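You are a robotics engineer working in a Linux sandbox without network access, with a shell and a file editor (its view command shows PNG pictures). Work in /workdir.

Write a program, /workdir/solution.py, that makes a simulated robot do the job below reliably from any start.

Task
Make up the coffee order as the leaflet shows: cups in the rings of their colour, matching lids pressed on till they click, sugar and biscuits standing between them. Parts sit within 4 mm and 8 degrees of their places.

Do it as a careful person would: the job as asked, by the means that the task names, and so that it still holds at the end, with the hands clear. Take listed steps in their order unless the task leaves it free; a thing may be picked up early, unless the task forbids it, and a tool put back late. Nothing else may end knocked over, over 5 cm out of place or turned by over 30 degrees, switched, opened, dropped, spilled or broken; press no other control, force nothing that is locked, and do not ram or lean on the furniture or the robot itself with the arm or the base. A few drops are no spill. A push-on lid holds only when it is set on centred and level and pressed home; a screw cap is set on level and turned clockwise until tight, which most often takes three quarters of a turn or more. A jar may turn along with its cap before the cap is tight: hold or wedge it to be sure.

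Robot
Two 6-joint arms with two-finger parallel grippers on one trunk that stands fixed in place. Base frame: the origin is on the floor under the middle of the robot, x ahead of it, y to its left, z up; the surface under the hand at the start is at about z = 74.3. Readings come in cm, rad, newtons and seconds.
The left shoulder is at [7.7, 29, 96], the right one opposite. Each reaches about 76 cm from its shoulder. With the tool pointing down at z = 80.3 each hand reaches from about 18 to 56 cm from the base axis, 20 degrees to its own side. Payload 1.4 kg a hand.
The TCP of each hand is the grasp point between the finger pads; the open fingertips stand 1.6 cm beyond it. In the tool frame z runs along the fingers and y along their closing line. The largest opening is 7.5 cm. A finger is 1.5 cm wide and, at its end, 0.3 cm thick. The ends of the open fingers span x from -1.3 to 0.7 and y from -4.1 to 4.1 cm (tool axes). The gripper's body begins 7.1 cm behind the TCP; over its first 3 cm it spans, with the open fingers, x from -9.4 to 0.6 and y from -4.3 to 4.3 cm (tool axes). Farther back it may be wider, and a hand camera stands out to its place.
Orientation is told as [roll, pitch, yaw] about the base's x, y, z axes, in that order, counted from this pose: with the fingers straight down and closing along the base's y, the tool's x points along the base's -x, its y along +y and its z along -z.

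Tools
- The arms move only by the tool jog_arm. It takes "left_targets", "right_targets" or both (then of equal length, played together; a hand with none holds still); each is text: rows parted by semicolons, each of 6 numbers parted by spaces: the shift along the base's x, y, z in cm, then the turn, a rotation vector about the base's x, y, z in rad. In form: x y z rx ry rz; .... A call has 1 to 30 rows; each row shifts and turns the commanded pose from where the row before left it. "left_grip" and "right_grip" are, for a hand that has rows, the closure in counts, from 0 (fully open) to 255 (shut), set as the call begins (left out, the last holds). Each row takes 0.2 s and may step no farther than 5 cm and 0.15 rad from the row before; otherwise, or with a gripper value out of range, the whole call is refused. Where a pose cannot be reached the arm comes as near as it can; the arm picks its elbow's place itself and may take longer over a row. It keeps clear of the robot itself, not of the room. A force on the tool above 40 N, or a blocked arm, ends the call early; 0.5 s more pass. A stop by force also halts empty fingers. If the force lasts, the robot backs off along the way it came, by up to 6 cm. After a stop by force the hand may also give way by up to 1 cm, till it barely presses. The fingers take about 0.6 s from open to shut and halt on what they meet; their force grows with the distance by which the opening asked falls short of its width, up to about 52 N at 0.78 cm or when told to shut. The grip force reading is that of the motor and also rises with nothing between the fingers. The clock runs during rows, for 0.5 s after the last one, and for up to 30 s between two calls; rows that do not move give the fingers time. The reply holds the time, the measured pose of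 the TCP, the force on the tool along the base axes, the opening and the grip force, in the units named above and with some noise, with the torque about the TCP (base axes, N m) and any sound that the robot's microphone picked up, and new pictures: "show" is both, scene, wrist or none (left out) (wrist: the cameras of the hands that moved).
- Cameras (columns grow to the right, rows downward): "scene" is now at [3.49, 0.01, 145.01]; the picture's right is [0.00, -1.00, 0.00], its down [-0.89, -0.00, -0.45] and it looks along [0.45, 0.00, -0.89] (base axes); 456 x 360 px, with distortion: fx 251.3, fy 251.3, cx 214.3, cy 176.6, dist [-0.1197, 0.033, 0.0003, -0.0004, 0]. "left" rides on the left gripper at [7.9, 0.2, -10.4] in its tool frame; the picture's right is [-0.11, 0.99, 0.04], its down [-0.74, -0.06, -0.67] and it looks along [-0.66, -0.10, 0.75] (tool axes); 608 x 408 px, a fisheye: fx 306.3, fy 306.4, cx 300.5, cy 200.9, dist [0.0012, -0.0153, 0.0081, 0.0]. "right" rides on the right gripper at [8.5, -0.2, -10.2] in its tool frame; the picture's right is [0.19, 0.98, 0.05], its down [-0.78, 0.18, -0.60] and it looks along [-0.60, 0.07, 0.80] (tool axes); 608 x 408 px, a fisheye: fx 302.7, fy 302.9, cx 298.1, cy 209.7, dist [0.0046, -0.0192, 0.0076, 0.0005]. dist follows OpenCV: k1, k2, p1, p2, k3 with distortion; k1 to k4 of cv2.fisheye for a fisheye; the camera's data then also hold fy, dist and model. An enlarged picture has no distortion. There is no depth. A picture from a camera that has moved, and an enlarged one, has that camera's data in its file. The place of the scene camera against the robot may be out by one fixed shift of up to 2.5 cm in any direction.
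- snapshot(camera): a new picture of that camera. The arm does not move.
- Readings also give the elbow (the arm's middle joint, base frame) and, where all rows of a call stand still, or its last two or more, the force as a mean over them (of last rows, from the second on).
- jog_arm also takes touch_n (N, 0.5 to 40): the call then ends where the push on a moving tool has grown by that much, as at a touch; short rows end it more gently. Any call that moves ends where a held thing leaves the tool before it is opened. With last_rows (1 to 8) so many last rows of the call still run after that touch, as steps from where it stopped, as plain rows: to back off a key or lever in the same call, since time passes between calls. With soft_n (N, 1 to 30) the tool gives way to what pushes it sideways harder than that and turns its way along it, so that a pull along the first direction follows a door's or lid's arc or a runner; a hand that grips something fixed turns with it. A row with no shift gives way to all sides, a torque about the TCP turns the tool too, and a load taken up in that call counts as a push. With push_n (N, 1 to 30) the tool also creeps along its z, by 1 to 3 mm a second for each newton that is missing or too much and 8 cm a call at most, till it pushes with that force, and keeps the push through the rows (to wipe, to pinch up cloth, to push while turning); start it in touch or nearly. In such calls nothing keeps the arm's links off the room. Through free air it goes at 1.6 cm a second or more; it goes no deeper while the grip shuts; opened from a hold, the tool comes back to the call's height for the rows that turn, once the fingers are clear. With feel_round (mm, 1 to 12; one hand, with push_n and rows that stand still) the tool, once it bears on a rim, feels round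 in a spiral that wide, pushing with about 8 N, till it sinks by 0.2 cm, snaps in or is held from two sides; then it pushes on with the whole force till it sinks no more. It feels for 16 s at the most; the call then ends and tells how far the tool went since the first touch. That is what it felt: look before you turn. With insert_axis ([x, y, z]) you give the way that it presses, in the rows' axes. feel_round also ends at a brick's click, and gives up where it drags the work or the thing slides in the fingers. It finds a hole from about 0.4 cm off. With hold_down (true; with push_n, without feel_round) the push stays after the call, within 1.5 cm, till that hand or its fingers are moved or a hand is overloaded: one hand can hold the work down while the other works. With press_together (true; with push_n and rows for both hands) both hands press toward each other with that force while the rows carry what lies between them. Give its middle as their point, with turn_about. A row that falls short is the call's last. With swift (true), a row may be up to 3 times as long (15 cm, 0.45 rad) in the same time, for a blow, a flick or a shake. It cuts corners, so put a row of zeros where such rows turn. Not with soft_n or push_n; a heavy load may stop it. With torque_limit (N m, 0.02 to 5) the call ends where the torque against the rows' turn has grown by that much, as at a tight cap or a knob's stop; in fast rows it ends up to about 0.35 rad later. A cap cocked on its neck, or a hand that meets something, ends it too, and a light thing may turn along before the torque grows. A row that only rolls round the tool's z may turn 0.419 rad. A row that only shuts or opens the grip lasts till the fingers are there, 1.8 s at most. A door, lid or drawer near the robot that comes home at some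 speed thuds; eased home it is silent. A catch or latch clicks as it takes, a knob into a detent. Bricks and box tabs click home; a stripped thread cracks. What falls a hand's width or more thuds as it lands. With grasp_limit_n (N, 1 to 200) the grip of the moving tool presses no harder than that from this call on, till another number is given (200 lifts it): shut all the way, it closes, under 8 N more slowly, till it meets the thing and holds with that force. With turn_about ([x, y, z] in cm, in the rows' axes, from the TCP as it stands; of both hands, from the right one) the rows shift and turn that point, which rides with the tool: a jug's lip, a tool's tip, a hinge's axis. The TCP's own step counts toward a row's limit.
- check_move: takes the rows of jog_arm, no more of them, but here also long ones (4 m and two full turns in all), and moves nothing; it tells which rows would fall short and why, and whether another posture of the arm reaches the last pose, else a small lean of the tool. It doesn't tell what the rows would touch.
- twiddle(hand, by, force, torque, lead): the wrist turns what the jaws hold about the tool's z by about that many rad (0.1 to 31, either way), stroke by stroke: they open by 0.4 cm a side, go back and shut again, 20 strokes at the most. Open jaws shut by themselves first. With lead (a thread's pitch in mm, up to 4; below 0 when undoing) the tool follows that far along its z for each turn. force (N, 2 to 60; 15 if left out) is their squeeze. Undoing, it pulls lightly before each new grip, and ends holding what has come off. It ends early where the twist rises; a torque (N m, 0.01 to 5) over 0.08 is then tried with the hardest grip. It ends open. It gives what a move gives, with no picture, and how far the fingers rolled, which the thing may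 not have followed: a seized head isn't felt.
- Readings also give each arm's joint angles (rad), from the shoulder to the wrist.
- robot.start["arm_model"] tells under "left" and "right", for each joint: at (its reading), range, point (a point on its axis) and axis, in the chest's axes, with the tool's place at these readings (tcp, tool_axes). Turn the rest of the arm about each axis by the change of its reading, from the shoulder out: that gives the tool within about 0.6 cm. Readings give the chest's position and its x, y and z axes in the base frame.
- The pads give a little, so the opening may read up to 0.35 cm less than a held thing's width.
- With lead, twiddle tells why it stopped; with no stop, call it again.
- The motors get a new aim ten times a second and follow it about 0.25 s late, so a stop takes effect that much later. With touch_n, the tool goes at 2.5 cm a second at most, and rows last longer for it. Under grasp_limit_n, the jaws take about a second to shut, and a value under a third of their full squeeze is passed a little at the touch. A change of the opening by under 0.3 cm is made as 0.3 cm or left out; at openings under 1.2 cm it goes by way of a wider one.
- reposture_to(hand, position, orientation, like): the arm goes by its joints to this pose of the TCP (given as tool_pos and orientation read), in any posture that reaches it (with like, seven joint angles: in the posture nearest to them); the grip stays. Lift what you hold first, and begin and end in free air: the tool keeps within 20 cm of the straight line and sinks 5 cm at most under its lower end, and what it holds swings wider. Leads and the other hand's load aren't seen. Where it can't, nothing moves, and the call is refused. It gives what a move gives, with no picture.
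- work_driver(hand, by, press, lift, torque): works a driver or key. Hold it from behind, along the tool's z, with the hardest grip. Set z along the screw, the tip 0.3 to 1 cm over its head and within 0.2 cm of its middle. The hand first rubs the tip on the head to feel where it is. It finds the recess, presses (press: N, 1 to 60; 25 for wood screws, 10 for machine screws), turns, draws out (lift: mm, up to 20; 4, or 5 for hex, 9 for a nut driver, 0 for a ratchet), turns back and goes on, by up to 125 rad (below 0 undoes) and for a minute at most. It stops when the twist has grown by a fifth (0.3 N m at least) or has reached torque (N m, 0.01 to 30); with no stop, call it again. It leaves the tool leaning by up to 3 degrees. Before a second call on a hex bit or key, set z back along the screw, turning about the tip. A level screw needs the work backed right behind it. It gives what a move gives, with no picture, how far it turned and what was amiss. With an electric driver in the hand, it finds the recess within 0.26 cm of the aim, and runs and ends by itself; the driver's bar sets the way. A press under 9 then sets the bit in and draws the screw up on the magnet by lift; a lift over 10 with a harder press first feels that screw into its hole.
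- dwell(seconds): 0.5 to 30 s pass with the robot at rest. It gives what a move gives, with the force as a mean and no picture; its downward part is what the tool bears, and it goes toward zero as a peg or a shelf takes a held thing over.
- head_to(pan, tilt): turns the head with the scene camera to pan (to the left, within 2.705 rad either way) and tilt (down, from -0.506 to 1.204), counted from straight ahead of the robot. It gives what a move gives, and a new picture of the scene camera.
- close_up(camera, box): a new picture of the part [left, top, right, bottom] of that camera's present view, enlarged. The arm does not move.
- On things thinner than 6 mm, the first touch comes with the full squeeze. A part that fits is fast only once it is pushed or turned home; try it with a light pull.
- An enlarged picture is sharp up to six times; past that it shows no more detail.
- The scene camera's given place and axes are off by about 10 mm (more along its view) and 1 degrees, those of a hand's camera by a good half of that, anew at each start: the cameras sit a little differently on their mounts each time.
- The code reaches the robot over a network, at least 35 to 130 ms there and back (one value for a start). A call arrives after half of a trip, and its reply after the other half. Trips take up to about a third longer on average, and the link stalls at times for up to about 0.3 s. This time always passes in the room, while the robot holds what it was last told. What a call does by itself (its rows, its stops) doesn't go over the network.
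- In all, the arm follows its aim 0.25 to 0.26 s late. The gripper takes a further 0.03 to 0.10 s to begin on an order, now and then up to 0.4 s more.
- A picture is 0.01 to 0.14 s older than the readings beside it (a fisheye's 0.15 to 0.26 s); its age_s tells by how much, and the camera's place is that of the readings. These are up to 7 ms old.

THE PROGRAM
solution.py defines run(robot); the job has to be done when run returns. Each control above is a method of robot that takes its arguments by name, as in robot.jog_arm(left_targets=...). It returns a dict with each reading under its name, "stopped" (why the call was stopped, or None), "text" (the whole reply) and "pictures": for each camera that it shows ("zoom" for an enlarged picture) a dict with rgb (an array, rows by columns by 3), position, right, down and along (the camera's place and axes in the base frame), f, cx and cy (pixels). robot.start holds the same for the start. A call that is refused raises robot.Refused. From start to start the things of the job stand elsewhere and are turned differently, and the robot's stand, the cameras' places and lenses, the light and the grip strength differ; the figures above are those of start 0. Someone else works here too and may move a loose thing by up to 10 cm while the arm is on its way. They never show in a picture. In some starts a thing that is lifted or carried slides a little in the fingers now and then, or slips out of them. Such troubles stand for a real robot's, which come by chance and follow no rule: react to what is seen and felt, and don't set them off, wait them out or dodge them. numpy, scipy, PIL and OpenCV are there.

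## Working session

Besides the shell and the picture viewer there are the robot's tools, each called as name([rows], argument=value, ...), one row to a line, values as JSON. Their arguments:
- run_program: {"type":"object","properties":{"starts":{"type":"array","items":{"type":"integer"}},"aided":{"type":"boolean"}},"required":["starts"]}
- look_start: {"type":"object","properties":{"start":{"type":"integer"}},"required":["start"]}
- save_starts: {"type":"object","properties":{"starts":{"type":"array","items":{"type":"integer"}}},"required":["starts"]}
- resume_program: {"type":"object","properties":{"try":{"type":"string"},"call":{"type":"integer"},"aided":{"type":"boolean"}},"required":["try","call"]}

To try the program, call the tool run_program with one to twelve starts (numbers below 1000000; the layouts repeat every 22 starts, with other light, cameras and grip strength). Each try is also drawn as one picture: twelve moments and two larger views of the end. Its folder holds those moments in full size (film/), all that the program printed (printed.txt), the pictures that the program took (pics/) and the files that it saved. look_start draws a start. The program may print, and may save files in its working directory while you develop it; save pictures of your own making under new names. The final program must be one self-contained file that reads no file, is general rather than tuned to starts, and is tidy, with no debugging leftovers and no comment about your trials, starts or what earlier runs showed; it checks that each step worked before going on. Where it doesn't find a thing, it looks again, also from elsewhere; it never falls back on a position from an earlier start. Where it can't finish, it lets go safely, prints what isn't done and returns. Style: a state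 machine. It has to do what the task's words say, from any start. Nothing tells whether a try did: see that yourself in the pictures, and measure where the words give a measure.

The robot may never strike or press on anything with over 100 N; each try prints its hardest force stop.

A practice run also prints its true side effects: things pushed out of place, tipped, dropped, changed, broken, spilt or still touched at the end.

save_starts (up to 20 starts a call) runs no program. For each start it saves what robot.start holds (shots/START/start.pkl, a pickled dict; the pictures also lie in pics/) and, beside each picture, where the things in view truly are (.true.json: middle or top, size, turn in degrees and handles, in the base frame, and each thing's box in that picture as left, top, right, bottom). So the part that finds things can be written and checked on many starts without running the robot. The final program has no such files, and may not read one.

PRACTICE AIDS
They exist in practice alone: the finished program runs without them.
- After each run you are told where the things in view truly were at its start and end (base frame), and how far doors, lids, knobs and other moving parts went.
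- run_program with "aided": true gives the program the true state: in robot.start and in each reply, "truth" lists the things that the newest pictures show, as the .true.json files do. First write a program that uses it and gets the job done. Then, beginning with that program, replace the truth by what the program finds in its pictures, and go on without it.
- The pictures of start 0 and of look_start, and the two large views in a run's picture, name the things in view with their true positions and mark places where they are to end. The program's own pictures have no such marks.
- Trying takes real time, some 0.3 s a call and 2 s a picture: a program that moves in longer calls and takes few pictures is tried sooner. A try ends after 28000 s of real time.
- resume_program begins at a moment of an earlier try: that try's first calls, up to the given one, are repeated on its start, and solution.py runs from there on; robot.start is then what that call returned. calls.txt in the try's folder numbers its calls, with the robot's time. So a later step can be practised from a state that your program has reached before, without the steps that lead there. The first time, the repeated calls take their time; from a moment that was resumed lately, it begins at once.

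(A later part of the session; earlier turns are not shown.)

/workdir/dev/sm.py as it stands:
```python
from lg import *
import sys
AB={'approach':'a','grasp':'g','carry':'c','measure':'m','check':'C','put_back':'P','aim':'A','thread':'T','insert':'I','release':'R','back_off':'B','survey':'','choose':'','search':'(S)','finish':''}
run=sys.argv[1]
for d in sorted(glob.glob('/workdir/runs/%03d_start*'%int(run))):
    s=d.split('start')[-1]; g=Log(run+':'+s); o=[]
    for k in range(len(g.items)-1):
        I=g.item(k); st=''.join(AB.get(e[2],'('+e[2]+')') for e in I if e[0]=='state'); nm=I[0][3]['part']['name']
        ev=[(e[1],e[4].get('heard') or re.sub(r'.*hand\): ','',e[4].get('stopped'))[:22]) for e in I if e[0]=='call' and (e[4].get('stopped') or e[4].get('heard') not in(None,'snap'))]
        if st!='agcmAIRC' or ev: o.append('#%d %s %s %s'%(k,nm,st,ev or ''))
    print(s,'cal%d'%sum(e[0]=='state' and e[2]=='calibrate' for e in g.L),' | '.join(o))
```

run_program(starts=[88,89,90,91,92,93,94,95,96,97], aided=true)

```text
start 88: the program ran to its end; ended at 970 s after 695 calls; force stops 0; side effects: none; picture: runs/017_start88/film.png
truly, at the start (base frame, cm): cup carrier middle [36.4, -2.5, 75.8], turned -16.0 degrees; black piccolo cup middle [26.2, 21.5, 77.4], turned -111.0 degrees; black piccolo cup middle [38.2, 18.6, 77.4], turned -131.0 degrees; white piccolo cup middle [30.1, -21.4, 77.4], turned -76.0 degrees; white piccolo cup middle [40.8, -23.2, 77.4], turned -111.0 degrees; wrapped biscuit middle [55.5, 23.0, 78.6], turned 103.0 degrees; sugar stick middle [54.1, 29.0, 78.7]; wrapped biscuit middle [54.0, -27.8, 78.6], turned 73.0 degrees; sugar stick middle [53.1, -33.9, 78.7]; black piccolo lid middle [34.5, 34.2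, 75.1], turned -78.0 degrees; black piccolo lid middle [45.2, 30.6, 75.1], turned -50.0 degrees; white piccolo lid middle [25.1, -34.5, 75.1], turned -20.0 degrees; white piccolo lid middle [36.5, -37.2, 75.1], turned 7.0 degrees; sugar caddy middle [54.8, 25.8, 75.6], turned -77.0 degrees; sugar caddy middle [53.6, -30.7, 75.6], turned -99.0 degrees; leaflet middle [67.3, -2.8, 87.7], turned -99.0 degrees
truly, at the end (base frame, cm): cup carrier middle [36.7, -2.6, 75.8], turned -15.0 degrees; black piccolo cup middle [27.8, -5.1, 77.9], turned -111.0 degrees; black piccolo cup middle [30.3, 4.0, 77.9], turned -170.0 degrees; white piccolo cup middle [43.3, -9.3, 77.9], turned -89.0 degrees; white piccolo cup middle [45.6, -0.2, 77.9], turned -84.0 degrees; wrapped biscuit middle [34.9, -8.7, 78.4], turned -13.0 degrees; sugar stick middle [37.2, -0.5, 78.5]; wrapped biscuit middle [38.4, 3.6, 78.4], turned 164.0 degrees; sugar stick middle [36.1, -4.6, 78.5]; black piccolo lid middle [27.8, -5.1, 81.3], turned -144.0 degrees; black piccolo lid middle [30.3, 4.0, 81.3], turned -99.0 degrees; white piccolo lid middle [43.3, -9.3, 81.3], turned 32.0 degrees; white piccolo lid middle [45.6, -0.2, 81.3], turned 59.0 degrees; sugar caddy middle [53.4, -30.6, 75.6], turned -98.0 degrees
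The order is made up.
calls 695 views 277 real 1326 cpu 68

start 89: the program ran to its end; ended at 899 s after 641 calls; force stops 0; side effects: none; picture: runs/017_start89/film.png
truly, at the start (base frame, cm): cup carrier middle [46.8, 9.0, 74.6], turned -96.0 degrees; black piccolo cup middle [32.0, 23.4, 76.1], turned -79.0 degrees; black piccolo cup middle [46.7, 28.8, 76.1], turned -94.0 degrees; white piccolo cup middle [32.3, -15.5, 76.1], turned -87.0 degrees; white piccolo cup middle [39.5, -18.3, 76.1], turned -111.0 degrees; wrapped biscuit middle [60.5, 31.5, 77.1], turned 132.0 degrees; sugar stick middle [56.6, 35.7, 77.2]; wrapped biscuit middle [61.7, -10.7, 77.1], turned 96.0 degrees; sugar stick middle [62.3, -16.3, 77.2]; black piccolo lid middle [32.7, 36.3, 73.9], turned -48.0 degrees; black piccolo lid middle [46.5, 38.6, 73.9], turned -71.0 degrees; white piccolo lid middle [40.4, -27.8, 73.9], turned -25.0 degrees; white piccolo lid middle [50.1, -28.4, 73.9], turned 67.0 degrees; sugar caddy middle [58.7, 33.4, 74.4], turned -48.0 degrees; leaflet middle [74.9, 5.1, 86.1], turned -83.0 degrees
truly, at the end (base frame, cm): cup carrier middle [47.2, 9.0, 74.6], turned -96.0 degrees; black piccolo cup middle [43.7, 16.7, 76.5], turned -73.0 degrees; black piccolo cup middle [52.4, 15.9, 76.4], turned -109.0 degrees; white piccolo cup middle [51.0, 1.3, 76.4], turned -56.0 degrees; white piccolo cup middle [42.1, 2.0, 76.4], turned -88.0 degrees; wrapped biscuit middle [52.9, 8.4, 76.9], turned 85.0 degrees; sugar stick middle [49.1, 8.9, 77.0]; wrapped biscuit middle [41.3, 9.6, 76.9], turned 83.0 degrees; sugar stick middle [45.2, 9.2, 77.1]; black piccolo lid middle [43.7, 16.7, 79.7], turned -92.0 degrees; black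 piccolo lid middle [52.4, 15.9, 79.7], turned -100.0 degrees; white piccolo lid middle [42.1, 2.0, 79.7], turned 13.0 degrees; white piccolo lid middle [51.0, 1.3, 79.7], turned 101.0 degrees
The order is made up.
calls 641 views 253 real 1205 cpu 63

start 90: the program ran to its end; ended at 1380 s after 1036 calls; force stops 0; side effects: none; picture: runs/017_start90/film.png
truly, at the start (base frame, cm): cup carrier middle [41.7, 6.3, 74.6], turned 90.0 degrees; black piccolo cup middle [30.7, 27.8, 76.1], turned 67.0 degrees; black piccolo cup middle [45.8, 25.5, 76.1], turned -69.0 degrees; white piccolo cup middle [40.6, -13.7, 76.1], turned -80.0 degrees; white piccolo cup middle [49.0, -13.6, 76.1], turned -92.0 degrees; wrapped biscuit middle [58.5, 28.5, 77.1], turned 115.0 degrees; sugar stick middle [56.2, 33.6, 77.2]; wrapped biscuit middle [63.5, -13.1, 77.1], turned 88.0 degrees; sugar stick middle [63.3, -18.7, 77.2]; black piccolo lid middle [33.1, 39.9, 74.0], turned -65.0 degrees; black piccolo lid middle [51.1, 45.0, 74.0], turned -62.0 degrees; white piccolo lid middle [40.9, -24.9, 74.0], turned -52.0 degrees; white piccolo lid middle [55.6, -27.4, 74.0], turned 100.0 degrees; sugar caddy middle [57.4, 30.9, 74.4], turned -65.0 degrees
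truly, at the end (base frame, cm): cup carrier middle [41.9, 6.3, 74.6], turned 90.0 degrees; black piccolo cup middle [46.1, -0.8, 76.5], turned 64.0 degrees; black piccolo cup middle [37.6, -1.0, 76.5], turned -108.0 degrees; white piccolo cup middle [37.7, 13.6, 76.5], turned -57.0 degrees; white piccolo cup middle [46.3, 13.6, 76.5], turned -66.0 degrees; wrapped biscuit middle [29.7, 6.2, 74.0], turned 90.0 degrees; sugar stick middle [37.7, 25.2, 76.4]; wrapped biscuit middle [34.1, 6.3, 76.7], turned 88.0 degrees; sugar stick middle [37.5, -30.2, 76.4]; black piccolo lid middle [46.1, -0.8, 79.6], turned -135.0 degrees; black piccolo lid middle [37.6, -1.0, 79.6], turned -125.0 degrees; white piccolo lid middle [40.7, 7.5, 76.7], turned -21.0 degrees; white piccolo lid middle [37.7, 13.6, 79.6], turned 152.0 degrees
Not done: sugar stick, biscuit, white lid, sugar stick, biscuit
calls 1036 views 441 real 2116 cpu 115

start 91: the program ran to its end; ended at 927 s after 646 calls; force stops 0; side effects: none; picture: runs/017_start91/film.png
truly, at the start (base frame, cm): cup carrier middle [42.6, 0.1, 75.3], turned -175.0 degrees; black piccolo cup middle [36.1, 23.3, 76.8], turned -85.0 degrees; black piccolo cup middle [59.6, 15.6, 76.8], turned -60.0 degrees; white piccolo cup middle [31.6, -16.5, 76.8], turned -106.0 degrees; white piccolo cup middle [43.8, -19.2, 76.8], turned -37.0 degrees; wrapped biscuit middle [64.9, 26.1, 77.9], turned 86.0 degrees; sugar stick middle [65.1, 31.8, 78.0]; wrapped biscuit middle [66.2, -17.5, 77.9], turned 66.0 degrees; sugar stick middle [63.8, -22.7, 78.0]; black piccolo lid middle [41.4, 37.2, 74.6], turned 138.0 degrees; black piccolo lid middle [50.1, 27.3, 74.6], turned -92.0 degrees; white piccolo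 lid middle [39.4, -34.4, 74.6], turned -22.0 degrees; white piccolo lid middle [56.0, -32.3, 74.6], turned 60.0 degrees
truly, at the end (base frame, cm): cup carrier middle [43.0, 0.0, 75.3], turned -176.0 degrees; black piccolo cup middle [50.1, 4.9, 77.2], turned -105.0 degrees; black piccolo cup middle [50.8, -3.9, 77.2], turned -85.0 degrees; white piccolo cup middle [36.1, -4.9, 77.2], turned -94.0 degrees; white piccolo cup middle [35.3, 3.8, 77.2], turned -5.0 degrees; wrapped biscuit middle [42.6, 6.0, 77.7], turned 4.0 degrees; sugar stick middle [43.2, -2.0, 77.8]; wrapped biscuit middle [43.5, -6.0, 77.7], turned -176.0 degrees; sugar stick middle [42.9, 2.1, 77.8]; black piccolo lid middle [50.8, -3.9, 80.5], turned 88.0 degrees; black piccolo lid middle [50.1, 4.9, 80.5], turned -119.0 degrees; white piccolo lid middle [36.1, -4.9, 80.5], turned 25.0 degrees; white piccolo lid middle [35.3, 3.8, 80.5], turned 111.0 degrees
The order is made up.
calls 646 views 252 real 1258 cpu 61

start 92: the program ran to its end; ended at 963 s after 664 calls; force stops 0; side effects: none; picture: runs/017_start92/film.png
truly, at the start (base frame, cm): cup carrier middle [33.3, 2.5, 75.9], turned -115.0 degrees; black piccolo cup middle [31.3, 21.9, 77.5], turned -101.0 degrees; black piccolo cup middle [39.0, 22.6, 77.5], turned -105.0 degrees; white piccolo cup middle [24.7, -18.9, 77.5], turned 180.0 degrees; white piccolo cup middle [49.6, -16.5, 77.5], turned -111.0 degrees; wrapped biscuit middle [52.6, 22.5, 78.6], turned 108.0 degrees; sugar stick middle [50.6, 28.1, 78.7]; wrapped biscuit middle [52.8, -26.4, 78.6], turned 111.0 degrees; sugar stick middle [54.8, -31.9, 78.7]; black piccolo lid middle [31.3, 34.6, 75.2], turned -51.0 degrees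; black piccolo lid middle [42.8, 34.0, 75.2], turned -155.0 degrees; white piccolo lid middle [23.8, -35.2, 75.2], turned 24.0 degrees; white piccolo lid middle [38.3, -27.7, 75.2], turned -6.0 degrees; sugar caddy middle [51.7, 25.1, 75.7], turned -70.0 degrees; leaflet middle [66.1, -1.1, 86.8], turned -88.0 degrees; sugar caddy middle [53.8, -29.0, 75.7], turned -69.0 degrees
truly, at the end (base frame, cm): cup carrier middle [33.6, 2.6, 75.9], turned -116.0 degrees; black piccolo cup middle [33.0, 11.5, 77.9], turned -112.0 degrees; black piccolo cup middle [41.1, 7.7, 77.9], turned -126.0 degrees; white piccolo cup middle [26.2, -2.5, 77.9], turned 178.0 degrees; white piccolo cup middle [34.5, -6.3, 77.9], turned -88.0 degrees; wrapped biscuit middle [39.3, -0.1, 78.4], turned 64.0 degrees; sugar stick middle [35.6, 1.7, 78.5]; wrapped biscuit middle [28.0, 5.4, 78.4], turned 65.0 degrees; sugar stick middle [31.8, 3.5, 78.5]; black piccolo lid middle [33.0, 11.5, 81.3], turned -116.0 degrees; black piccolo lid middle [41.1, 7.7, 81.3], turned 171.0 degrees; white piccolo lid middle [26.2, -2.5, 81.3], turned 132.0 degrees; white piccolo lid middle [34.5, -6.3, 81.3], turned 30.0 degrees
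The order is made up.
calls 664 views 258 real 1275 cpu 66

start 93: the program ran to its end; ended at 986 s after 714 calls; force stops 0; side effects: none; picture: runs/017_start93/film.png
truly, at the start (base frame, cm): cup carrier middle [46.0, 8.2, 75.1], turned 92.0 degrees; black piccolo cup middle [28.5, 25.2, 76.6], turned -66.0 degrees; black piccolo cup middle [36.9, 26.6, 76.6], turned -77.0 degrees; white piccolo cup middle [40.6, -18.8, 76.6], turned -69.0 degrees; white piccolo cup middle [50.0, -12.4, 76.6], turned -80.0 degrees; wrapped biscuit middle [61.6, 31.4, 77.7], turned 80.0 degrees; sugar stick middle [62.6, 37.1, 77.8]; wrapped biscuit middle [59.8, -23.6, 77.7], turned 107.0 degrees; sugar stick middle [61.4, -29.1, 77.8]; black piccolo lid middle [31.6, 39.0, 74.4], turned -94.0 degrees; black piccolo lid middle [48.5, 27.6, 74.4], turned -22.0 degrees; white piccolo lid middle [35.7, -28.1, 74.4], turned 22.0 degrees; white piccolo lid middle [51.4, -27.0, 74.4], turned 50.0 degrees; sugar caddy middle [62.1, 34.1, 74.9], turned -100.0 degrees; leaflet middle [75.4, 7.0, 86.2], turned -92.0 degrees
truly, at the end (base frame, cm): cup carrier middle [46.8, 8.5, 75.1], turned 92.0 degrees; black piccolo cup middle [51.5, 1.1, 77.0], turned -43.0 degrees; black piccolo cup middle [42.7, 0.8, 77.0], turned -110.0 degrees; white piccolo cup middle [42.4, 15.8, 77.0], turned -38.0 degrees; white piccolo cup middle [51.0, 16.2, 77.0], turned -52.0 degrees; wrapped biscuit middle [52.6, 8.6, 77.5], turned 92.0 degrees; sugar stick middle [48.8, 8.6, 77.6]; wrapped biscuit middle [41.0, 8.4, 77.5], turned 92.0 degrees; sugar stick middle [44.9, 8.5, 77.6]; black piccolo lid middle [51.5, 1.1, 80.2], turned 172.0 degrees; black piccolo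 lid middle [42.7, 0.8, 80.2], turned -57.0 degrees; white piccolo lid middle [42.4, 15.8, 80.2], turned 70.0 degrees; white piccolo lid middle [51.0, 16.2, 80.2], turned 92.0 degrees
The order is made up.
calls 714 views 289 real 1390 cpu 69

start 94: the program ran to its end; ended at 969 s after 671 calls; force stops 0; side effects: none; picture: runs/017_start94/film.png
truly, at the start (base frame, cm): cup carrier middle [49.8, -3.7, 74.7], turned -97.0 degrees; black piccolo cup middle [42.2, 21.2, 76.2], turned -87.0 degrees; black piccolo cup middle [52.1, 15.0, 76.2], turned -85.0 degrees; white piccolo cup middle [29.6, -19.4, 76.2], turned -100.0 degrees; white piccolo cup middle [46.8, -23.7, 76.2], turned 148.0 degrees; wrapped biscuit middle [62.6, 19.8, 77.3], turned 110.0 degrees; sugar stick middle [61.1, 25.3, 77.4]; wrapped biscuit middle [55.3, -30.6, 77.3], turned 98.0 degrees; sugar stick middle [56.1, -36.2, 77.4]; black piccolo lid middle [34.2, 27.5, 74.1], turned -53.0 degrees; black piccolo lid middle [53.1, 26.7, 74.1], turned -155.0 degrees; white piccolo lid middle [32.8, -30.2, 74.1], turned -38.0 degrees; white piccolo lid middle [45.0, -37.1, 74.1], turned 50.0 degrees; sugar caddy middle [55.7, -33.3, 74.5], turned -82.0 degrees; sugar caddy middle [61.9, 22.4, 74.5], turned -75.0 degrees; leaflet middle [75.2, -9.1, 87.3], turned -89.0 degrees
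truly, at the end (base frame, cm): cup carrier middle [50.1, -3.7, 74.7], turned -97.0 degrees; black piccolo cup middle [55.3, 3.0, 76.6], turned -104.0 degrees; black piccolo cup middle [46.8, 4.0, 76.6], turned -100.0 degrees; white piccolo cup middle [45.1, -10.4, 76.6], turned -99.0 degrees; white piccolo cup middle [53.5, -11.6, 76.6], turned 160.0 degrees; wrapped biscuit middle [44.3, -3.0, 77.1], turned 87.0 degrees; sugar stick middle [52.1, -3.9, 77.2]; wrapped biscuit middle [55.8, -4.4, 77.1], turned 82.0 degrees; sugar stick middle [48.0, -3.5, 77.2]; black piccolo lid middle [46.8, 4.0, 79.8], turned -81.0 degrees; black piccolo lid middle [55.3, 3.0, 79.8], turned 180.0 degrees; white piccolo lid middle [45.1, -10.4, 79.8], turned -11.0 degrees; white piccolo lid middle [53.5, -11.6, 79.8], turned 80.0 degrees
The order is made up.
calls 671 views 266 real 1305 cpu 65

start 95: the program ran to its end; ended at 1042 s after 724 calls; force stops 0; side effects: none; picture: runs/017_start95/film.png
truly, at the start (base frame, cm): cup carrier middle [33.3, 4.8, 75.2], turned -177.0 degrees; black piccolo cup middle [21.8, 23.5, 76.8], turned -96.0 degrees; black piccolo cup middle [36.4, 20.4, 76.8], turned -83.0 degrees; white piccolo cup middle [29.4, -17.5, 76.8], turned -80.0 degrees; white piccolo cup middle [37.9, -16.8, 76.8], turned -120.0 degrees; wrapped biscuit middle [52.6, 25.4, 77.9], turned 76.0 degrees; sugar stick middle [54.0, 31.2, 78.0]; wrapped biscuit middle [47.4, -26.0, 77.9], turned 75.0 degrees; sugar stick middle [45.9, -31.8, 78.0]; black piccolo lid middle [31.6, 36.1, 74.5], turned -142.0 degrees; black piccolo lid middle [44.2, 33.3, 74.5], turned -65.0 degrees; white piccolo lid middle [26.0, -31.3, 74.5], turned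 -13.0 degrees; white piccolo lid middle [34.9, -34.8, 74.5], turned 41.0 degrees; sugar caddy middle [53.3, 28.1, 75.0], turned -104.0 degrees; leaflet middle [66.2, 0.4, 87.9], turned -100.0 degrees; sugar caddy middle [46.7, -28.7, 75.0], turned -105.0 degrees
truly, at the end (base frame, cm): cup carrier middle [33.7, 5.0, 75.1], turned -178.0 degrees; black piccolo cup middle [41.5, 10.0, 77.1], turned -144.0 degrees; black piccolo cup middle [41.8, 0.5, 77.1], turned -107.0 degrees; white piccolo cup middle [26.2, 0.1, 77.1], turned -63.0 degrees; white piccolo cup middle [25.9, 9.5, 77.1], turned -67.0 degrees; wrapped biscuit middle [34.0, -1.1, 77.7], turned 2.0 degrees; sugar stick middle [33.6, 7.1, 77.8]; wrapped biscuit middle [33.5, 11.1, 77.7], turned -178.0 degrees; sugar stick middle [33.8, 2.9, 77.8]; black piccolo lid middle [41.5, 10.0, 80.6], turned 150.0 degrees; black piccolo lid middle [41.8, 0.5, 80.6], turned -110.0 degrees; white piccolo lid middle [25.9, 9.5, 80.6], turned 116.0 degrees; white piccolo lid middle [26.2, 0.1, 80.6], turned 107.0 degrees; sugar caddy middle [46.7, -28.7, 75.0], turned -105.0 degrees
The order is made up.
calls 724 views 287 real 1374 cpu 73

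start 96: the program ran to its end; ended at 969 s after 711 calls; force stops 0; side effects: none; picture: runs/017_start96/film.png
truly, at the start (base frame, cm): cup carrier middle [39.1, 3.1, 74.7], turned -96.0 degrees; black piccolo cup middle [30.8, 25.0, 76.4], turned 127.0 degrees; black piccolo cup middle [44.4, 24.6, 76.4], turned -85.0 degrees; white piccolo cup middle [32.4, -16.3, 76.4], turned -65.0 degrees; white piccolo cup middle [41.7, -16.9, 76.4], turned -10.0 degrees; wrapped biscuit middle [56.0, 30.4, 77.6], turned -94.0 degrees; sugar stick middle [55.8, 36.9, 77.7]; wrapped biscuit middle [53.6, -19.0, 77.6], turned 88.0 degrees; sugar stick middle [54.1, -25.4, 77.7]; black piccolo lid middle [31.1, 38.7, 73.9], turned -22.0 degrees; black piccolo lid middle [45.4, 35.1, 73.9], turned -58.0 degrees; white piccolo lid middle [27.4, -29.8, 73.9], turned 31.0 degrees; white piccolo lid middle [44.1, -33.7, 73.9], turned 52.0 degrees; sugar caddy middle [53.8, -22.0, 74.4], turned -86.0 degrees; sugar caddy middle [55.9, 33.4, 74.4], turned -88.0 degrees; leaflet middle [68.4, 2.9, 86.9], turned -90.0 degrees
truly, at the end (base frame, cm): cup carrier middle [39.4, 3.1, 74.6], turned -96.0 degrees; black piccolo cup middle [35.5, 11.9, 76.8], turned 132.0 degrees; black piccolo cup middle [45.3, 10.8, 76.8], turned -103.0 degrees; white piccolo cup middle [33.6, -4.9, 76.8], turned -49.0 degrees; white piccolo cup middle [43.5, -5.8, 76.8], turned 3.0 degrees; wrapped biscuit middle [46.0, 2.4, 77.3], turned -96.0 degrees; sugar stick middle [41.7, 2.8, 77.5]; wrapped biscuit middle [32.7, 3.8, 77.3], turned 84.0 degrees; sugar stick middle [37.2, 3.3, 77.5]; black piccolo lid middle [35.5, 11.9, 80.5], turned -83.0 degrees; black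 piccolo lid middle [45.3, 10.8, 80.5], turned -90.0 degrees; white piccolo lid middle [33.6, -4.9, 80.5], turned 120.0 degrees; white piccolo lid middle [43.5, -5.8, 80.5], turned 89.0 degrees
The order is made up.
calls 711 views 290 real 1379 cpu 63

start 97: the program ran to its end; ended at 934 s after 689 calls; force stops 0; side effects: none; picture: runs/017_start97/film.png
truly, at the start (base frame, cm): cup carrier middle [37.1, 0.4, 74.9], turned 176.0 degrees; black piccolo cup middle [31.0, 26.3, 76.5], turned -24.0 degrees; black piccolo cup middle [43.2, 24.8, 76.5], turned -90.0 degrees; white piccolo cup middle [27.3, -18.0, 76.5], turned -87.0 degrees; white piccolo cup middle [44.4, -17.3, 76.5], turned -14.0 degrees; wrapped biscuit middle [53.6, 20.3, 77.6], turned -87.0 degrees; sugar stick middle [54.2, 26.2, 77.7]; wrapped biscuit middle [52.9, -20.9, 77.6], turned 117.0 degrees; sugar stick middle [55.6, -26.2, 77.7]; black piccolo lid middle [31.4, 34.6, 74.2], turned -48.0 degrees; black piccolo lid middle [52.0, 38.5, 74.2], turned -4.0 degrees; white piccolo lid middle [26.6, -26.9, 74.2], turned -9.0 degrees; white piccolo lid middle [36.1, -28.1, 74.2], turned 113.0 degrees; sugar caddy middle [54.2, -23.4, 74.7], turned -63.0 degrees; sugar caddy middle [53.9, 23.1, 74.7], turned -96.0 degrees; leaflet middle [70.2, 5.8, 85.9], turned -93.0 degrees
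truly, at the end (base frame, cm): cup carrier middle [37.3, 0.5, 74.9], turned 176.0 degrees; black piccolo cup middle [45.3, 4.5, 76.9], turned -26.0 degrees; black piccolo cup middle [44.7, -4.6, 76.9], turned -125.0 degrees; white piccolo cup middle [29.1, -3.3, 76.9], turned -79.0 degrees; white piccolo cup middle [30.0, 5.7, 76.9], turned 25.0 degrees; wrapped biscuit middle [36.8, -5.6, 77.4], turned 176.0 degrees; sugar stick middle [37.2, -1.7, 77.5]; wrapped biscuit middle [37.8, 6.6, 77.4], turned 176.0 degrees; sugar stick middle [37.5, 2.6, 77.5]; black piccolo lid middle [45.3, 4.5, 80.2], turned -118.0 degrees; black piccolo lid middle [44.7, -4.6, 80.2], turned -59.0 degrees; white piccolo lid middle [29.1, -3.3, 80.2], turned -17.0 degrees; white piccolo lid middle [30.0, 5.7, 80.2], turned 167.0 degrees
The order is made up.
calls 689 views 278 real 1328 cpu 64
```

```bash
cd /workdir/dev; export OMP_NUM_THREADS=1; python3 sm.py 17 2>&1 | tail -40; wc -l ../parts/*
```

```text
88 cal1 #5 white lid agB  | #6 white lid agB  | #7 white lid aB  | #11 sugar stick agcmATIRC  | #12 sugar stick agcmATmATIRC 
89 cal1 #1 white cup aB  | #9 sugar stick agcmATIRC  | #10 sugar stick agcmATIRC  | #12 biscuit agcmAAIRC 
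90 cal1 #4 white lid agccmB [(229, 'the held thing left th')] | #7 black lid agcmAIRC(S)  | #8 white lid aB(S)(S)  | #9 sugar stick agcmAAAAAAAAAAAAPcmAIR  | #10 sugar stick agcmAAAAAAAAAAAAPcmAIR(S)(S)  | #11 biscuit agcmAImAmAIRC  | #12 biscuit agcmAImAmAIRC  | #13 biscuit aB(S)(S) 
91 cal1 #0 white cup agcmAAIRC  | #5 black lid agcmAAIRC  | #8 sugar stick agcmATIRC  | #9 sugar stick agcmATIRC 
92 cal1 #5 white lid agB  | #6 white lid aB  | #9 black lid agcmAAIRC  | #10 sugar stick agcmATIRC  | #11 sugar stick agcmATIRC 
93 cal1 #5 white lid agcmAAAIRC  | #7 black lid aB  | #8 black lid agcmAAIRC  | #9 sugar stick agcmATIRC  | #10 sugar stick agcmATmAATIRC  | #11 biscuit agcmAAIRC 
94 cal1 #1 white cup aB  | #5 white lid agcmAAIRC  | #9 sugar stick agcmATIRC  | #10 sugar stick agcmAATIRC  | #11 biscuit agcmAAIRC 
95 cal1 #1 white cup aB  | #2 white cup aB  | #4 black cup agB  | #5 black cup agB  | #6 black cup agcmAIRC(S)  | #12 sugar stick agcmAATIRC  | #13 sugar stick agcmATIRC  | #15 biscuit agcmAAAIRC 
96 cal1 #8 sugar stick agcmATIRC  | #9 sugar stick agcmAAATmAAAATIRC 
97 cal1 #6 black lid agcmAAIRC  | #8 sugar stick agcmATIRC  | #9 sugar stick agcmATmATmATIRC 
  143 ../parts/1_base.py
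  446 ../parts/2_shapes.py
  303 ../parts/3_arm.py
  206 ../parts/4_plan.py
   90 ../parts/5_scene.py
  453 ../parts/6_job.py
 1641 total
```

```bash
cd /workdir; cat parts/6_job.py
```

```text
# ---------------------------------------------------------------- the job

TABLE_GUESS = 74.0
# Where a hand looks at the carrier from: its offset from it, on its own side, lean and swerve.
LOOKOUTS = [((-14, 12, 23), 10, 0), ((-8, 30, 17), 20, 17), ((6, 30, 17), 25, 0),
            ((2, 16, 15), 25, 17), ((-8, 7, 14), 25, -17), ((-12, -4, 15), 25, 0),
            ((-6, 5, 21), 5, 17)]
# Where a part that caught on the rim of its seat is aimed next, in the tool's heading.
PECKS = 0.2 * np.array([(0, 0, 0), (0, 0, 0), (1, 0, 0), (-1, 0, 0), (0, 1, 0), (0, -1, 0)])
AIM_HEIGHTS = np.array([5.6, 3.4, 2.1, 1.5, 0.9, 0.3])
MOST_OFF, MOST_TILT = 0.4, 8 * DEG
MOST_SETBACKS = 8
LID_FORCE = 34


class State(Enum):
    CALIBRATE = auto()
    SURVEY = auto()
    SEARCH = auto()
    CHOOSE = auto()
    APPROACH = auto()
    GRASP = auto()
    CARRY = auto()
    MEASURE = auto()
    AIM = auto()
    THREAD = auto()
    INSERT = auto()
    RELEASE = auto()
    CHECK = auto()
    PUT_BACK = auto()
    BACK_OFF = auto()
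    FINISH = auto()
    DONE = auto()


HOLDING = (State.CARRY, State.MEASURE, State.AIM, State.THREAD, State.INSERT)
AT_WORK = (State.APPROACH, State.GRASP, *HOLDING, State.RELEASE, State.CHECK)


class Job:
    """The state machine: each state has a method of its name, which gives the next state."""

    def __init__(self, robot):
        self.link = Link(robot)
        self.head = Head(self.link)
        self.arms = [Arm(self.link, name) for name in ("left", "right")]
        self.scene = None
        self.plan = None
        self.gripped = None         # the part as the fingers took it, in the tool's axes
        self.held = None            # the same as it was last seen
        self.watcher_offset = None  # from the frame of the watching hand to that of the other
        self.setbacks = Counter()   # by the name of the part
        self.visits = Counter()     # of each state since the plan was made

    def run(self):
        state = State.CALIBRATE
        while state is not State.DONE:
            self.visits[state] += 1
            try:
                state = getattr(self, state.name.lower())()
            except self.link.robot.Refused as refusal:
                print(f"A call was refused in {state.name}: {refusal}")
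                state = self.after_refusal(state)
        seats = self.scene.seats if self.scene else seats_of_the_order()
        undone = [seat.name for seat in seats if not seat.part]
        print("Not done: " + ", ".join(undone) if undone else "The order is made up.")

    def after_refusal(self, state):
        if state is State.FINISH:
            return State.DONE
        if state in HOLDING and self.plan.seat:
            return State.PUT_BACK
        return State.BACK_OFF if state in AT_WORK else State.FINISH

    # helpers

    def planner(self):
        return Planner(self.arms, self.scene.carrier, self.scene.things())

    def screens(self):
        others = [thing for thing in self.scene.things() if thing is not self.plan.part]
        return self.hands() + others

    def hands(self):
        return [part for arm in self.arms for part in arm.parts()]

    def park(self):
        self.watcher_offset = None
        for arm in self.arms:
            arm.park()

    def sight_carrier(self, arm, calibration):
        """Look at the carrier from each lookout; tells from how many it was found."""
        count = 0
        for offset, lean, swerve in LOOKOUTS:
            middle = calibration.carrier.position
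            place = middle + np.multiply(offset, (1, arm.side, 1))
            arm.face(place, bearing(middle - place) + arm.side * swerve * DEG, lean)
            if arm.fingertips_match < 0.85:
                arm.find_fingertips()
            view = arm.look()
            found = find_carrier(view, calibration.carrier, 7, np.array([-5, 0, 5]) * DEG,
                                 arm.parts())
            if found.match > 0.55:
                calibration.add(arm, view, found)
                calibration.solve()
                count += 1
        arm.park()
        return count

    def see_held(self):
        """The part as it hangs in the fingers; it may have slid along their faces."""
        views, screens = self.look_at(self.hanging()), self.screens()
        tool, yaw = self.plan.arm.pose(), self.gripped.kind == "biscuit"
        part, sway = self.gripped.moved(tool), HANDLING[self.gripped.kind].sway
        found = fit(views, part, doubts(0.3, 0.2, sway, yaw), screens)
        slid = seek(views, part, 3.0, doubts(0.3, 0.3, 4, yaw), screens, axes=tool[:3, [2, 0, 1]],
                    depths=(-0.15, 0, 0.15), angles=np.arange(-24, 25, 4) * DEG)
        return slid if slid.match > found.match + 0.08 and slid.seen > found.seen else found

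    def grip_feels_right(self):
        arm, part = self.plan.arm, self.plan.part
        width = HANDLING[part.kind].width * part.scale
        return (0.1 if part.kind == "stick" else width - 0.45) < arm.width() < width + 0.45

    def if_held(self, found, state):
        """Take over how the part was found in the fingers; gives the state if it's still held."""
        arm, feels_right = self.plan.arm, self.grip_feels_right()
        if found.match > (FAIR_MATCH if feels_right else GOOD_MATCH) and arm.width() > 0.4:
            self.held = found.moved(inv(arm.pose()))
        elif not feels_right and arm.width() < 1.2:
            return State.BACK_OFF
        elif not feels_right and self.plan.seat:
            return State.PUT_BACK
        return state

    def watcher(self):
        return next(arm for arm in self.arms if arm is not self.plan.arm)

    def look_at(self, part):
        """Enlarged pictures of the part from the hand at work and, if it watches, the other."""
        views = [self.plan.arm.look_at(part, 2.0)]
        if self.watcher_offset is not None:
            views.append(self.watcher().look_at(part, 2.5))
            views[1].pose = self.watcher_offset @ views[1].pose
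        return views

    def hanging(self):
        return self.held.moved(self.plan.arm.pose())

    def see_by_seat(self, part, carrier, doubt):
        """Measure the part in pictures that are set right by the carrier's marks next to it."""
        views, screens = self.look_at(part), self.hands() + self.scene.seated(carrier)
        for view in views:
            seen = fit(view, carrier, doubts(0.3, 0), screens + [part], window=0.5)
            view.pose = shifted(view.pose, carrier.position - seen.position)
        return fit(views, part, doubt, screens + [carrier], window=0.5)

    def see_print(self):
        views = self.look_at(self.hanging())
        return [print_of(view, self.hanging(), self.screens()) for view in views]

    def see_seat(self, carrier):
        """Find the goal anew from the carrier in the hand's picture; gives the carrier as seen."""
        if self.plan.seat:
            arm = self.plan.arm
            view = arm.look()
            screens = arm.parts() + [self.hanging()] + self.scene.seated(carrier)
            level = replace(self.scene.carrier, pose=frame(self.scene.carrier.pose[:3, :3], carrier.position))
            found = fit(view, level, doubts(0.4, 0.3, 0.5, 0.7), screens, window=0.7)
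            carrier = found if found.match > FAIR_MATCH else carrier
            self.plan.goal = self.plan.seat.pose(carrier)
        return carrier

    def tool_goal(self, height=0.0):
        """The tool's pose that holds the part upright at this height over its goal."""
        goal = self.plan.goal
        twist = yaw_of(self.plan.release @ self.held.pose) - yaw_of(goal)
        if self.held.kind == "biscuit":
            twist -= wrapped(twist, np.pi)
        return goal @ upright(height * UP, twist) @ inv(self.held.pose)

    def foot(self):
        return put(self.plan.arm.pose(), self.held.position)

    def rim(self):
        """The height of the seat's rim over the goal."""
        return HANDLING[self.held.kind].depth * self.held.scale if self.plan.seat else 0.0

    def over_rim(self):
        return self.foot()[2] - self.plan.goal[2, 3] - self.rim()

    def lift(self):
        """Take the held part straight up to the height of travel."""
        arm = self.plan.arm
        for _ in range(3):
            goal = self.planner().raised(arm.pose(), self.foot())
            if goal[2, 3] > arm.pose()[2, 3] + 0.5:
                arm.edge_to(goal)

    def withdraw(self):
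        arm = self.plan.arm
        arm.edge_by(max(0, self.scene.table + 14 - arm.pose()[2, 3]) * UP)

    # the states

    def calibrate(self):
        """Learn the errors of the arms and the cameras from many looks at the carrier."""
        self.park()
        self.head.turn_to(0.0, 1.05 - 0.05 * self.visits[State.CALIBRATE])
        guess = Thing("carrier", upright((42, 0, TABLE_GUESS)))
        found = find_carrier(self.head.lens, guess, 24, np.arange(0, 360, 6) * DEG)
        view = self.head.look(found.position + CARRIER_BOX)
        found = fit(view, found, doubts(2, 2, 4, 4))
        if found.match > FAIR_MATCH:
            eye = view.pose[:3, 3]
            scale = (eye[2] - TABLE_GUESS) / (eye[2] - found.position[2])
            pose = upright(eye + scale * (found.position - eye), yaw_of(found.pose))
            calibration = Calibration(Thing("carrier", pose, scale))
            calibration.add(self.head, view, found)
            sightings = min([self.sight_carrier(arm, calibration) for arm in self.arms])
            if sightings >= 4 and calibration.solve() < 4 * self.visits[State.CALIBRATE]:
                self.scene = Scene(calibration.carrier)
                return State.SURVEY
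        for owner in [self.head] + self.arms:
            owner.errors = np.zeros_like(owner.errors)
        return State.CALIBRATE if self.visits[State.CALIBRATE] < 3 else State.FINISH

    def survey(self):
        """With the arms out of the way, find the carrier and all that stands round it."""
        scene = self.scene
        self.park()
        scene.move_carrier(scene.see_carrier(self.head, doubts(1, 0, 0, 5)))
        heights = (scene.table, scene.table + 5)
        scene.loose = []
        scene.take_stock([self.head.look(lattice((18, 72), (-4 * side, 51 * side), heights))
                          for side in (1, -1)], farthest=63)
        return State.CHOOSE

    def search(self):
        """A part of this step hasn't been found: look for it from the hands."""
        for arm in self.arms:
            views = []
            for x, y, heading in ((26, 34, 0.5), (32, 26, 0.0), (28, 16, -0.5)):
                arm.face((x, y * arm.side, self.scene.table + 24), heading * arm.side, 0)
                views.append(arm.look())
            arm.park()
            self.scene.take_stock(views, farthest=70)
            self.scene.gather(views, "biscuit", self.scene.free_spots(66)[::3], YAWS, 0.4)
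        return State.CHOOSE

    def choose(self):
        """Pick the next move: the leaflet's steps in turn, and in each the hardest move first."""
        scene = self.scene
        for kind in HANDLING:
            seats = [seat for seat in scene.seats if seat.kind == kind and seat.is_ready()
                     and self.setbacks[seat.name] < MOST_SETBACKS]
            names = dict.fromkeys(seat.name for seat in seats)
            plans = [self.planner().first_move(scene.named(name),
                                               [seat for seat in seats if seat.name == name])
                     for name in names if scene.named(name)]
            plans = [plan for plan in plans if plan.merit > 0]
            if plans:
                self.plan = min(plans, key=lambda plan: plan.merit)
                self.visits.clear()
                return State.APPROACH
            if seats and self.visits[State.SEARCH] < 2:
                return State.SEARCH
            self.setbacks.update({name: MOST_SETBACKS for name in names})
        return State.FINISH

    def approach(self):
        """Come down over the part with open fingers, steering by pictures of it."""
        plan, arm, part = self.plan, self.plan.arm, self.plan.part
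        tips = part.world(HANDLING[part.kind].height * UP)
        to_top = part.corners()[:, 2].max() - tips[2]
        over = shifted(self.planner().raised(plan.grasp, tips), 3 * UP)
        if not (arm.move(over, width=opening_for(part))
                and arm.move(shifted(plan.grasp, (to_top + 3.5) * UP), pace=2)):
            return State.BACK_OFF
        for height in (2.0, 1.0, 0.4):
            guess = replace(part, pose=shifted(part.pose, (plan.part.position - part.position) * UP))
            view = arm.look_at(guess, 1.5)
            found = seek(view, guess, 1.5, doubts(1, 0.06, 0, 10 * (part.kind == "biscuit")),
                         self.screens())
            if found.match < FAIR_MATCH:
                self.scene.mistaken.append(plan.part)
                return State.BACK_OFF
            part, plan.grasp = found, found.pose @ inv(part.pose) @ plan.grasp
            if not arm.edge_to(shifted(plan.grasp, (to_top + height) * UP)):
                return State.BACK_OFF
        self.held = part.moved(inv(plan.grasp))
        return State.GRASP if norm(gap(plan.grasp, arm.pose())[:2]) < 0.6 else State.BACK_OFF

    def grasp(self):
        """Go down round the part, shut the fingers on it and lift it."""
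        plan, arm, handling = self.plan, self.plan.arm, HANDLING[self.held.kind]
        if arm.lower(arm.pose()[2, 3] - plan.grasp[2, 3], stride=1.0, give=0.8) > 0.4:
            return State.BACK_OFF
        self.held = self.held.moved(inv(arm.pose()) @ plan.grasp)
        self.held.pose[1, 3] = 0
        if self.held.kind == "stick":
            self.held.name = "held stick"
        self.gripped = self.held
        arm.grip(0, grasp_limit_n=handling.squeeze)
        if not self.grip_feels_right():
            return State.BACK_OFF
        self.link.snaps = 0
        arm.edge_by(2.4 * UP, pace=0.4)
        self.lift()
        return self.if_held(self.see_held(), State.CARRY)

    def carry(self):
        """Take the part over everything else to above its goal."""
        plan, arm = self.plan, self.plan.arm
        self.lift()
        over = shifted(plan.release, (arm.pose()[2, 3] - plan.release[2, 3]) * UP)
        arm.edge_to(over, pace=2.5)
        if norm(gap(over, arm.pose())[:3]) < 2.5:
            return State.MEASURE
        return State.CARRY if self.visits[State.CARRY] < 3 else State.PUT_BACK

    def measure(self):
        """See how the part hangs over its goal; the other hand helps to see a slim one."""
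        scene, plan, watcher = self.scene, self.plan, self.watcher()
        self.watcher_offset = None
        if plan.seat and self.held.kind in SLIM:
            offset = np.array([-5.5, 19 * watcher.side, 26])
            watcher.face((*plan.goal[:2, 3], scene.table) + offset, bearing(-offset), 30)
            seen = scene.see_carrier(watcher, doubts(1, 1, 1, 3), self.hands() + [self.hanging()])
            if norm(seen.corners() - scene.carrier.corners(), axis=1).max() > 2:
                scene.move_carrier(seen)
            if seen.match > FAIR_MATCH:
                self.watcher_offset = self.see_seat(scene.carrier).pose @ inv(seen.pose)
        return self.if_held(self.see_held(), State.AIM)

    def aim(self):
        """Come down to just over the rim of the seat, steering by pictures of the carrier."""
        plan, arm, carrier = self.plan, self.plan.arm, self.scene.carrier
        peck = PECKS[self.visits[State.INSERT] % len(PECKS)]
        aside = turn(bearing(plan.release[:3, 2]) * UP) @ peck
        for height in AIM_HEIGHTS[AIM_HEIGHTS < max(self.over_rim() - 0.4, 2.2)]:
            tool = shifted(self.tool_goal(self.rim() + height), aside)
            if height > 2.0:
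                arm.edge_to(tool)
            else:
                arm.edge_by(put(tool, self.held.position) - self.foot())
            carrier = self.see_seat(carrier)
            if height == AIM_HEIGHTS[-3] and self.watcher_offset is not None:
                found = self.see_by_seat(self.hanging(), carrier, doubts(0.15, 0.1, 1))
                if found.match > FAIR_MATCH:
                    self.held = found.moved(inv(arm.pose()))
                elif self.visits[State.AIM] < 3:
                    self.lift()
                    return State.MEASURE
        plan.goal = shifted(plan.goal, aside)
        miss = norm((self.foot() - plan.goal[:3, 3])[:2])
        if miss < HANDLING[self.held.kind].aim + 0.02 * self.visits[State.AIM] or not plan.seat:
            return State.THREAD if plan.seat and self.held.kind == "stick" else State.INSERT
        arm.edge_by(2.5 * UP)
        return State.AIM if self.visits[State.AIM] < 12 else State.PUT_BACK

    def thread(self):
        """Ease a stick into its hole. A catch on the rim can't be felt, but its print stays back."""
        arm, before = self.plan.arm, self.see_print()
        across = (self.plan.goal[:3, 3] - self.foot()) * (1, 1, 0)
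        most_lag = 0.08 + 0.06 * max(0, self.visits[State.THREAD] - 3)
        for depth, shift in ((0.45, across), (0.8, 0), (1.15, 0)):
            arm.edge_by(shift - (self.over_rim() + depth) * UP)
            if print_lag(before, self.see_print()) > most_lag:
                self.lift()
                self.visits[State.AIM] = 0
                return State.MEASURE
        return State.INSERT

    def insert(self):
        """Lower the part into its seat; a lid is pressed till it snaps."""
        plan, arm, kind = self.plan, self.plan.arm, self.held.kind
        if self.over_rim() > -0.1:
            arm.edge_by(put(plan.goal, (self.rim() - 0.2) * UP) - self.foot())
        depth = self.foot()[2] - plan.goal[2, 3] - (0.15 if kind == "stick" else 0.0)
        left = arm.lower(depth, stride=0.5, give=1.0)
        if kind == "biscuit" and left > 0.5:
            arm.wiggle(0.9)
            left = arm.lower(self.foot()[2] - plan.goal[2, 3], stride=0.5, give=0.6)
        home = left < 0.5 or not plan.seat
        if plan.seat and kind == "lid":
            if left < self.rim() + 0.3 and not self.link.snaps:
                arm.press(LID_FORCE)
            home = self.link.snaps > 0
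        if home:
            return State.RELEASE
        arm.relax()
        self.lift()
        most = 2 if kind == "lid" else len(PECKS)
        return State.MEASURE if self.visits[State.INSERT] < most else State.PUT_BACK

    def release(self):
        """Let go and draw the hand up."""
        plan, arm = self.plan, self.plan.arm
        if self.held.kind == "lid":
            arm.relax()
        plan.goal = arm.pose() @ self.held.pose
        arm.grip(opening_for(plan.part))
        arm.edge_by(5 * UP)
        if plan.seat:
            return State.CHECK
        self.withdraw()
        return State.SURVEY

    def check(self):
        """See whether the part sits in its seat; a lid has shown that by its snap."""
        plan, scene = self.plan, self.scene
        part = replace(plan.part, pose=plan.goal)
        screens = self.hands() + scene.seated(scene.carrier)
        carrier = fit(plan.arm.look(), scene.carrier, doubts(0.4, 0.3, 0.5, 0.7), screens + [part],
                      window=0.9)
        goal = plan.seat.pose(carrier)
        found = part = replace(part, pose=goal @ upright((0, 0, 0), yaw_of(part.pose) - yaw_of(goal)))
        if part.kind != "lid":
            sway = HANDLING[part.kind].sway
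            found = self.see_by_seat(part, carrier, doubts(0.2, 0.15, sway, part.kind == "biscuit"))
        off = norm((found.corners() - part.corners()).mean(axis=0))
        plan.seat.tried = True
        if found.match > FAIR_MATCH and off < MOST_OFF and tilt_of(found.pose) < MOST_TILT:
            plan.seat.part = found.moved(inv(carrier.pose))
        else:
            self.setbacks[part.name] += 2
        self.withdraw()
        return State.SURVEY

    def put_back(self):
        """The part won't go in as it is held: take it to a free spot of the table."""
        self.setbacks[self.plan.part.name] += 2
        self.plan = self.planner().way_out(self.plan)
        self.visits.clear()
        return State.CARRY

    def back_off(self):
        """The fingers hold nothing: open them, draw the hand up and begin this part again."""
        self.setbacks[self.plan.part.name] += 1
        self.plan.arm.grip(opening_for(self.plan.part))
        self.withdraw()
        return State.SURVEY

    def finish(self):
        """Take the hands clear."""
        self.park()
        return State.DONE


def run(robot):
    Job(robot).run()
```

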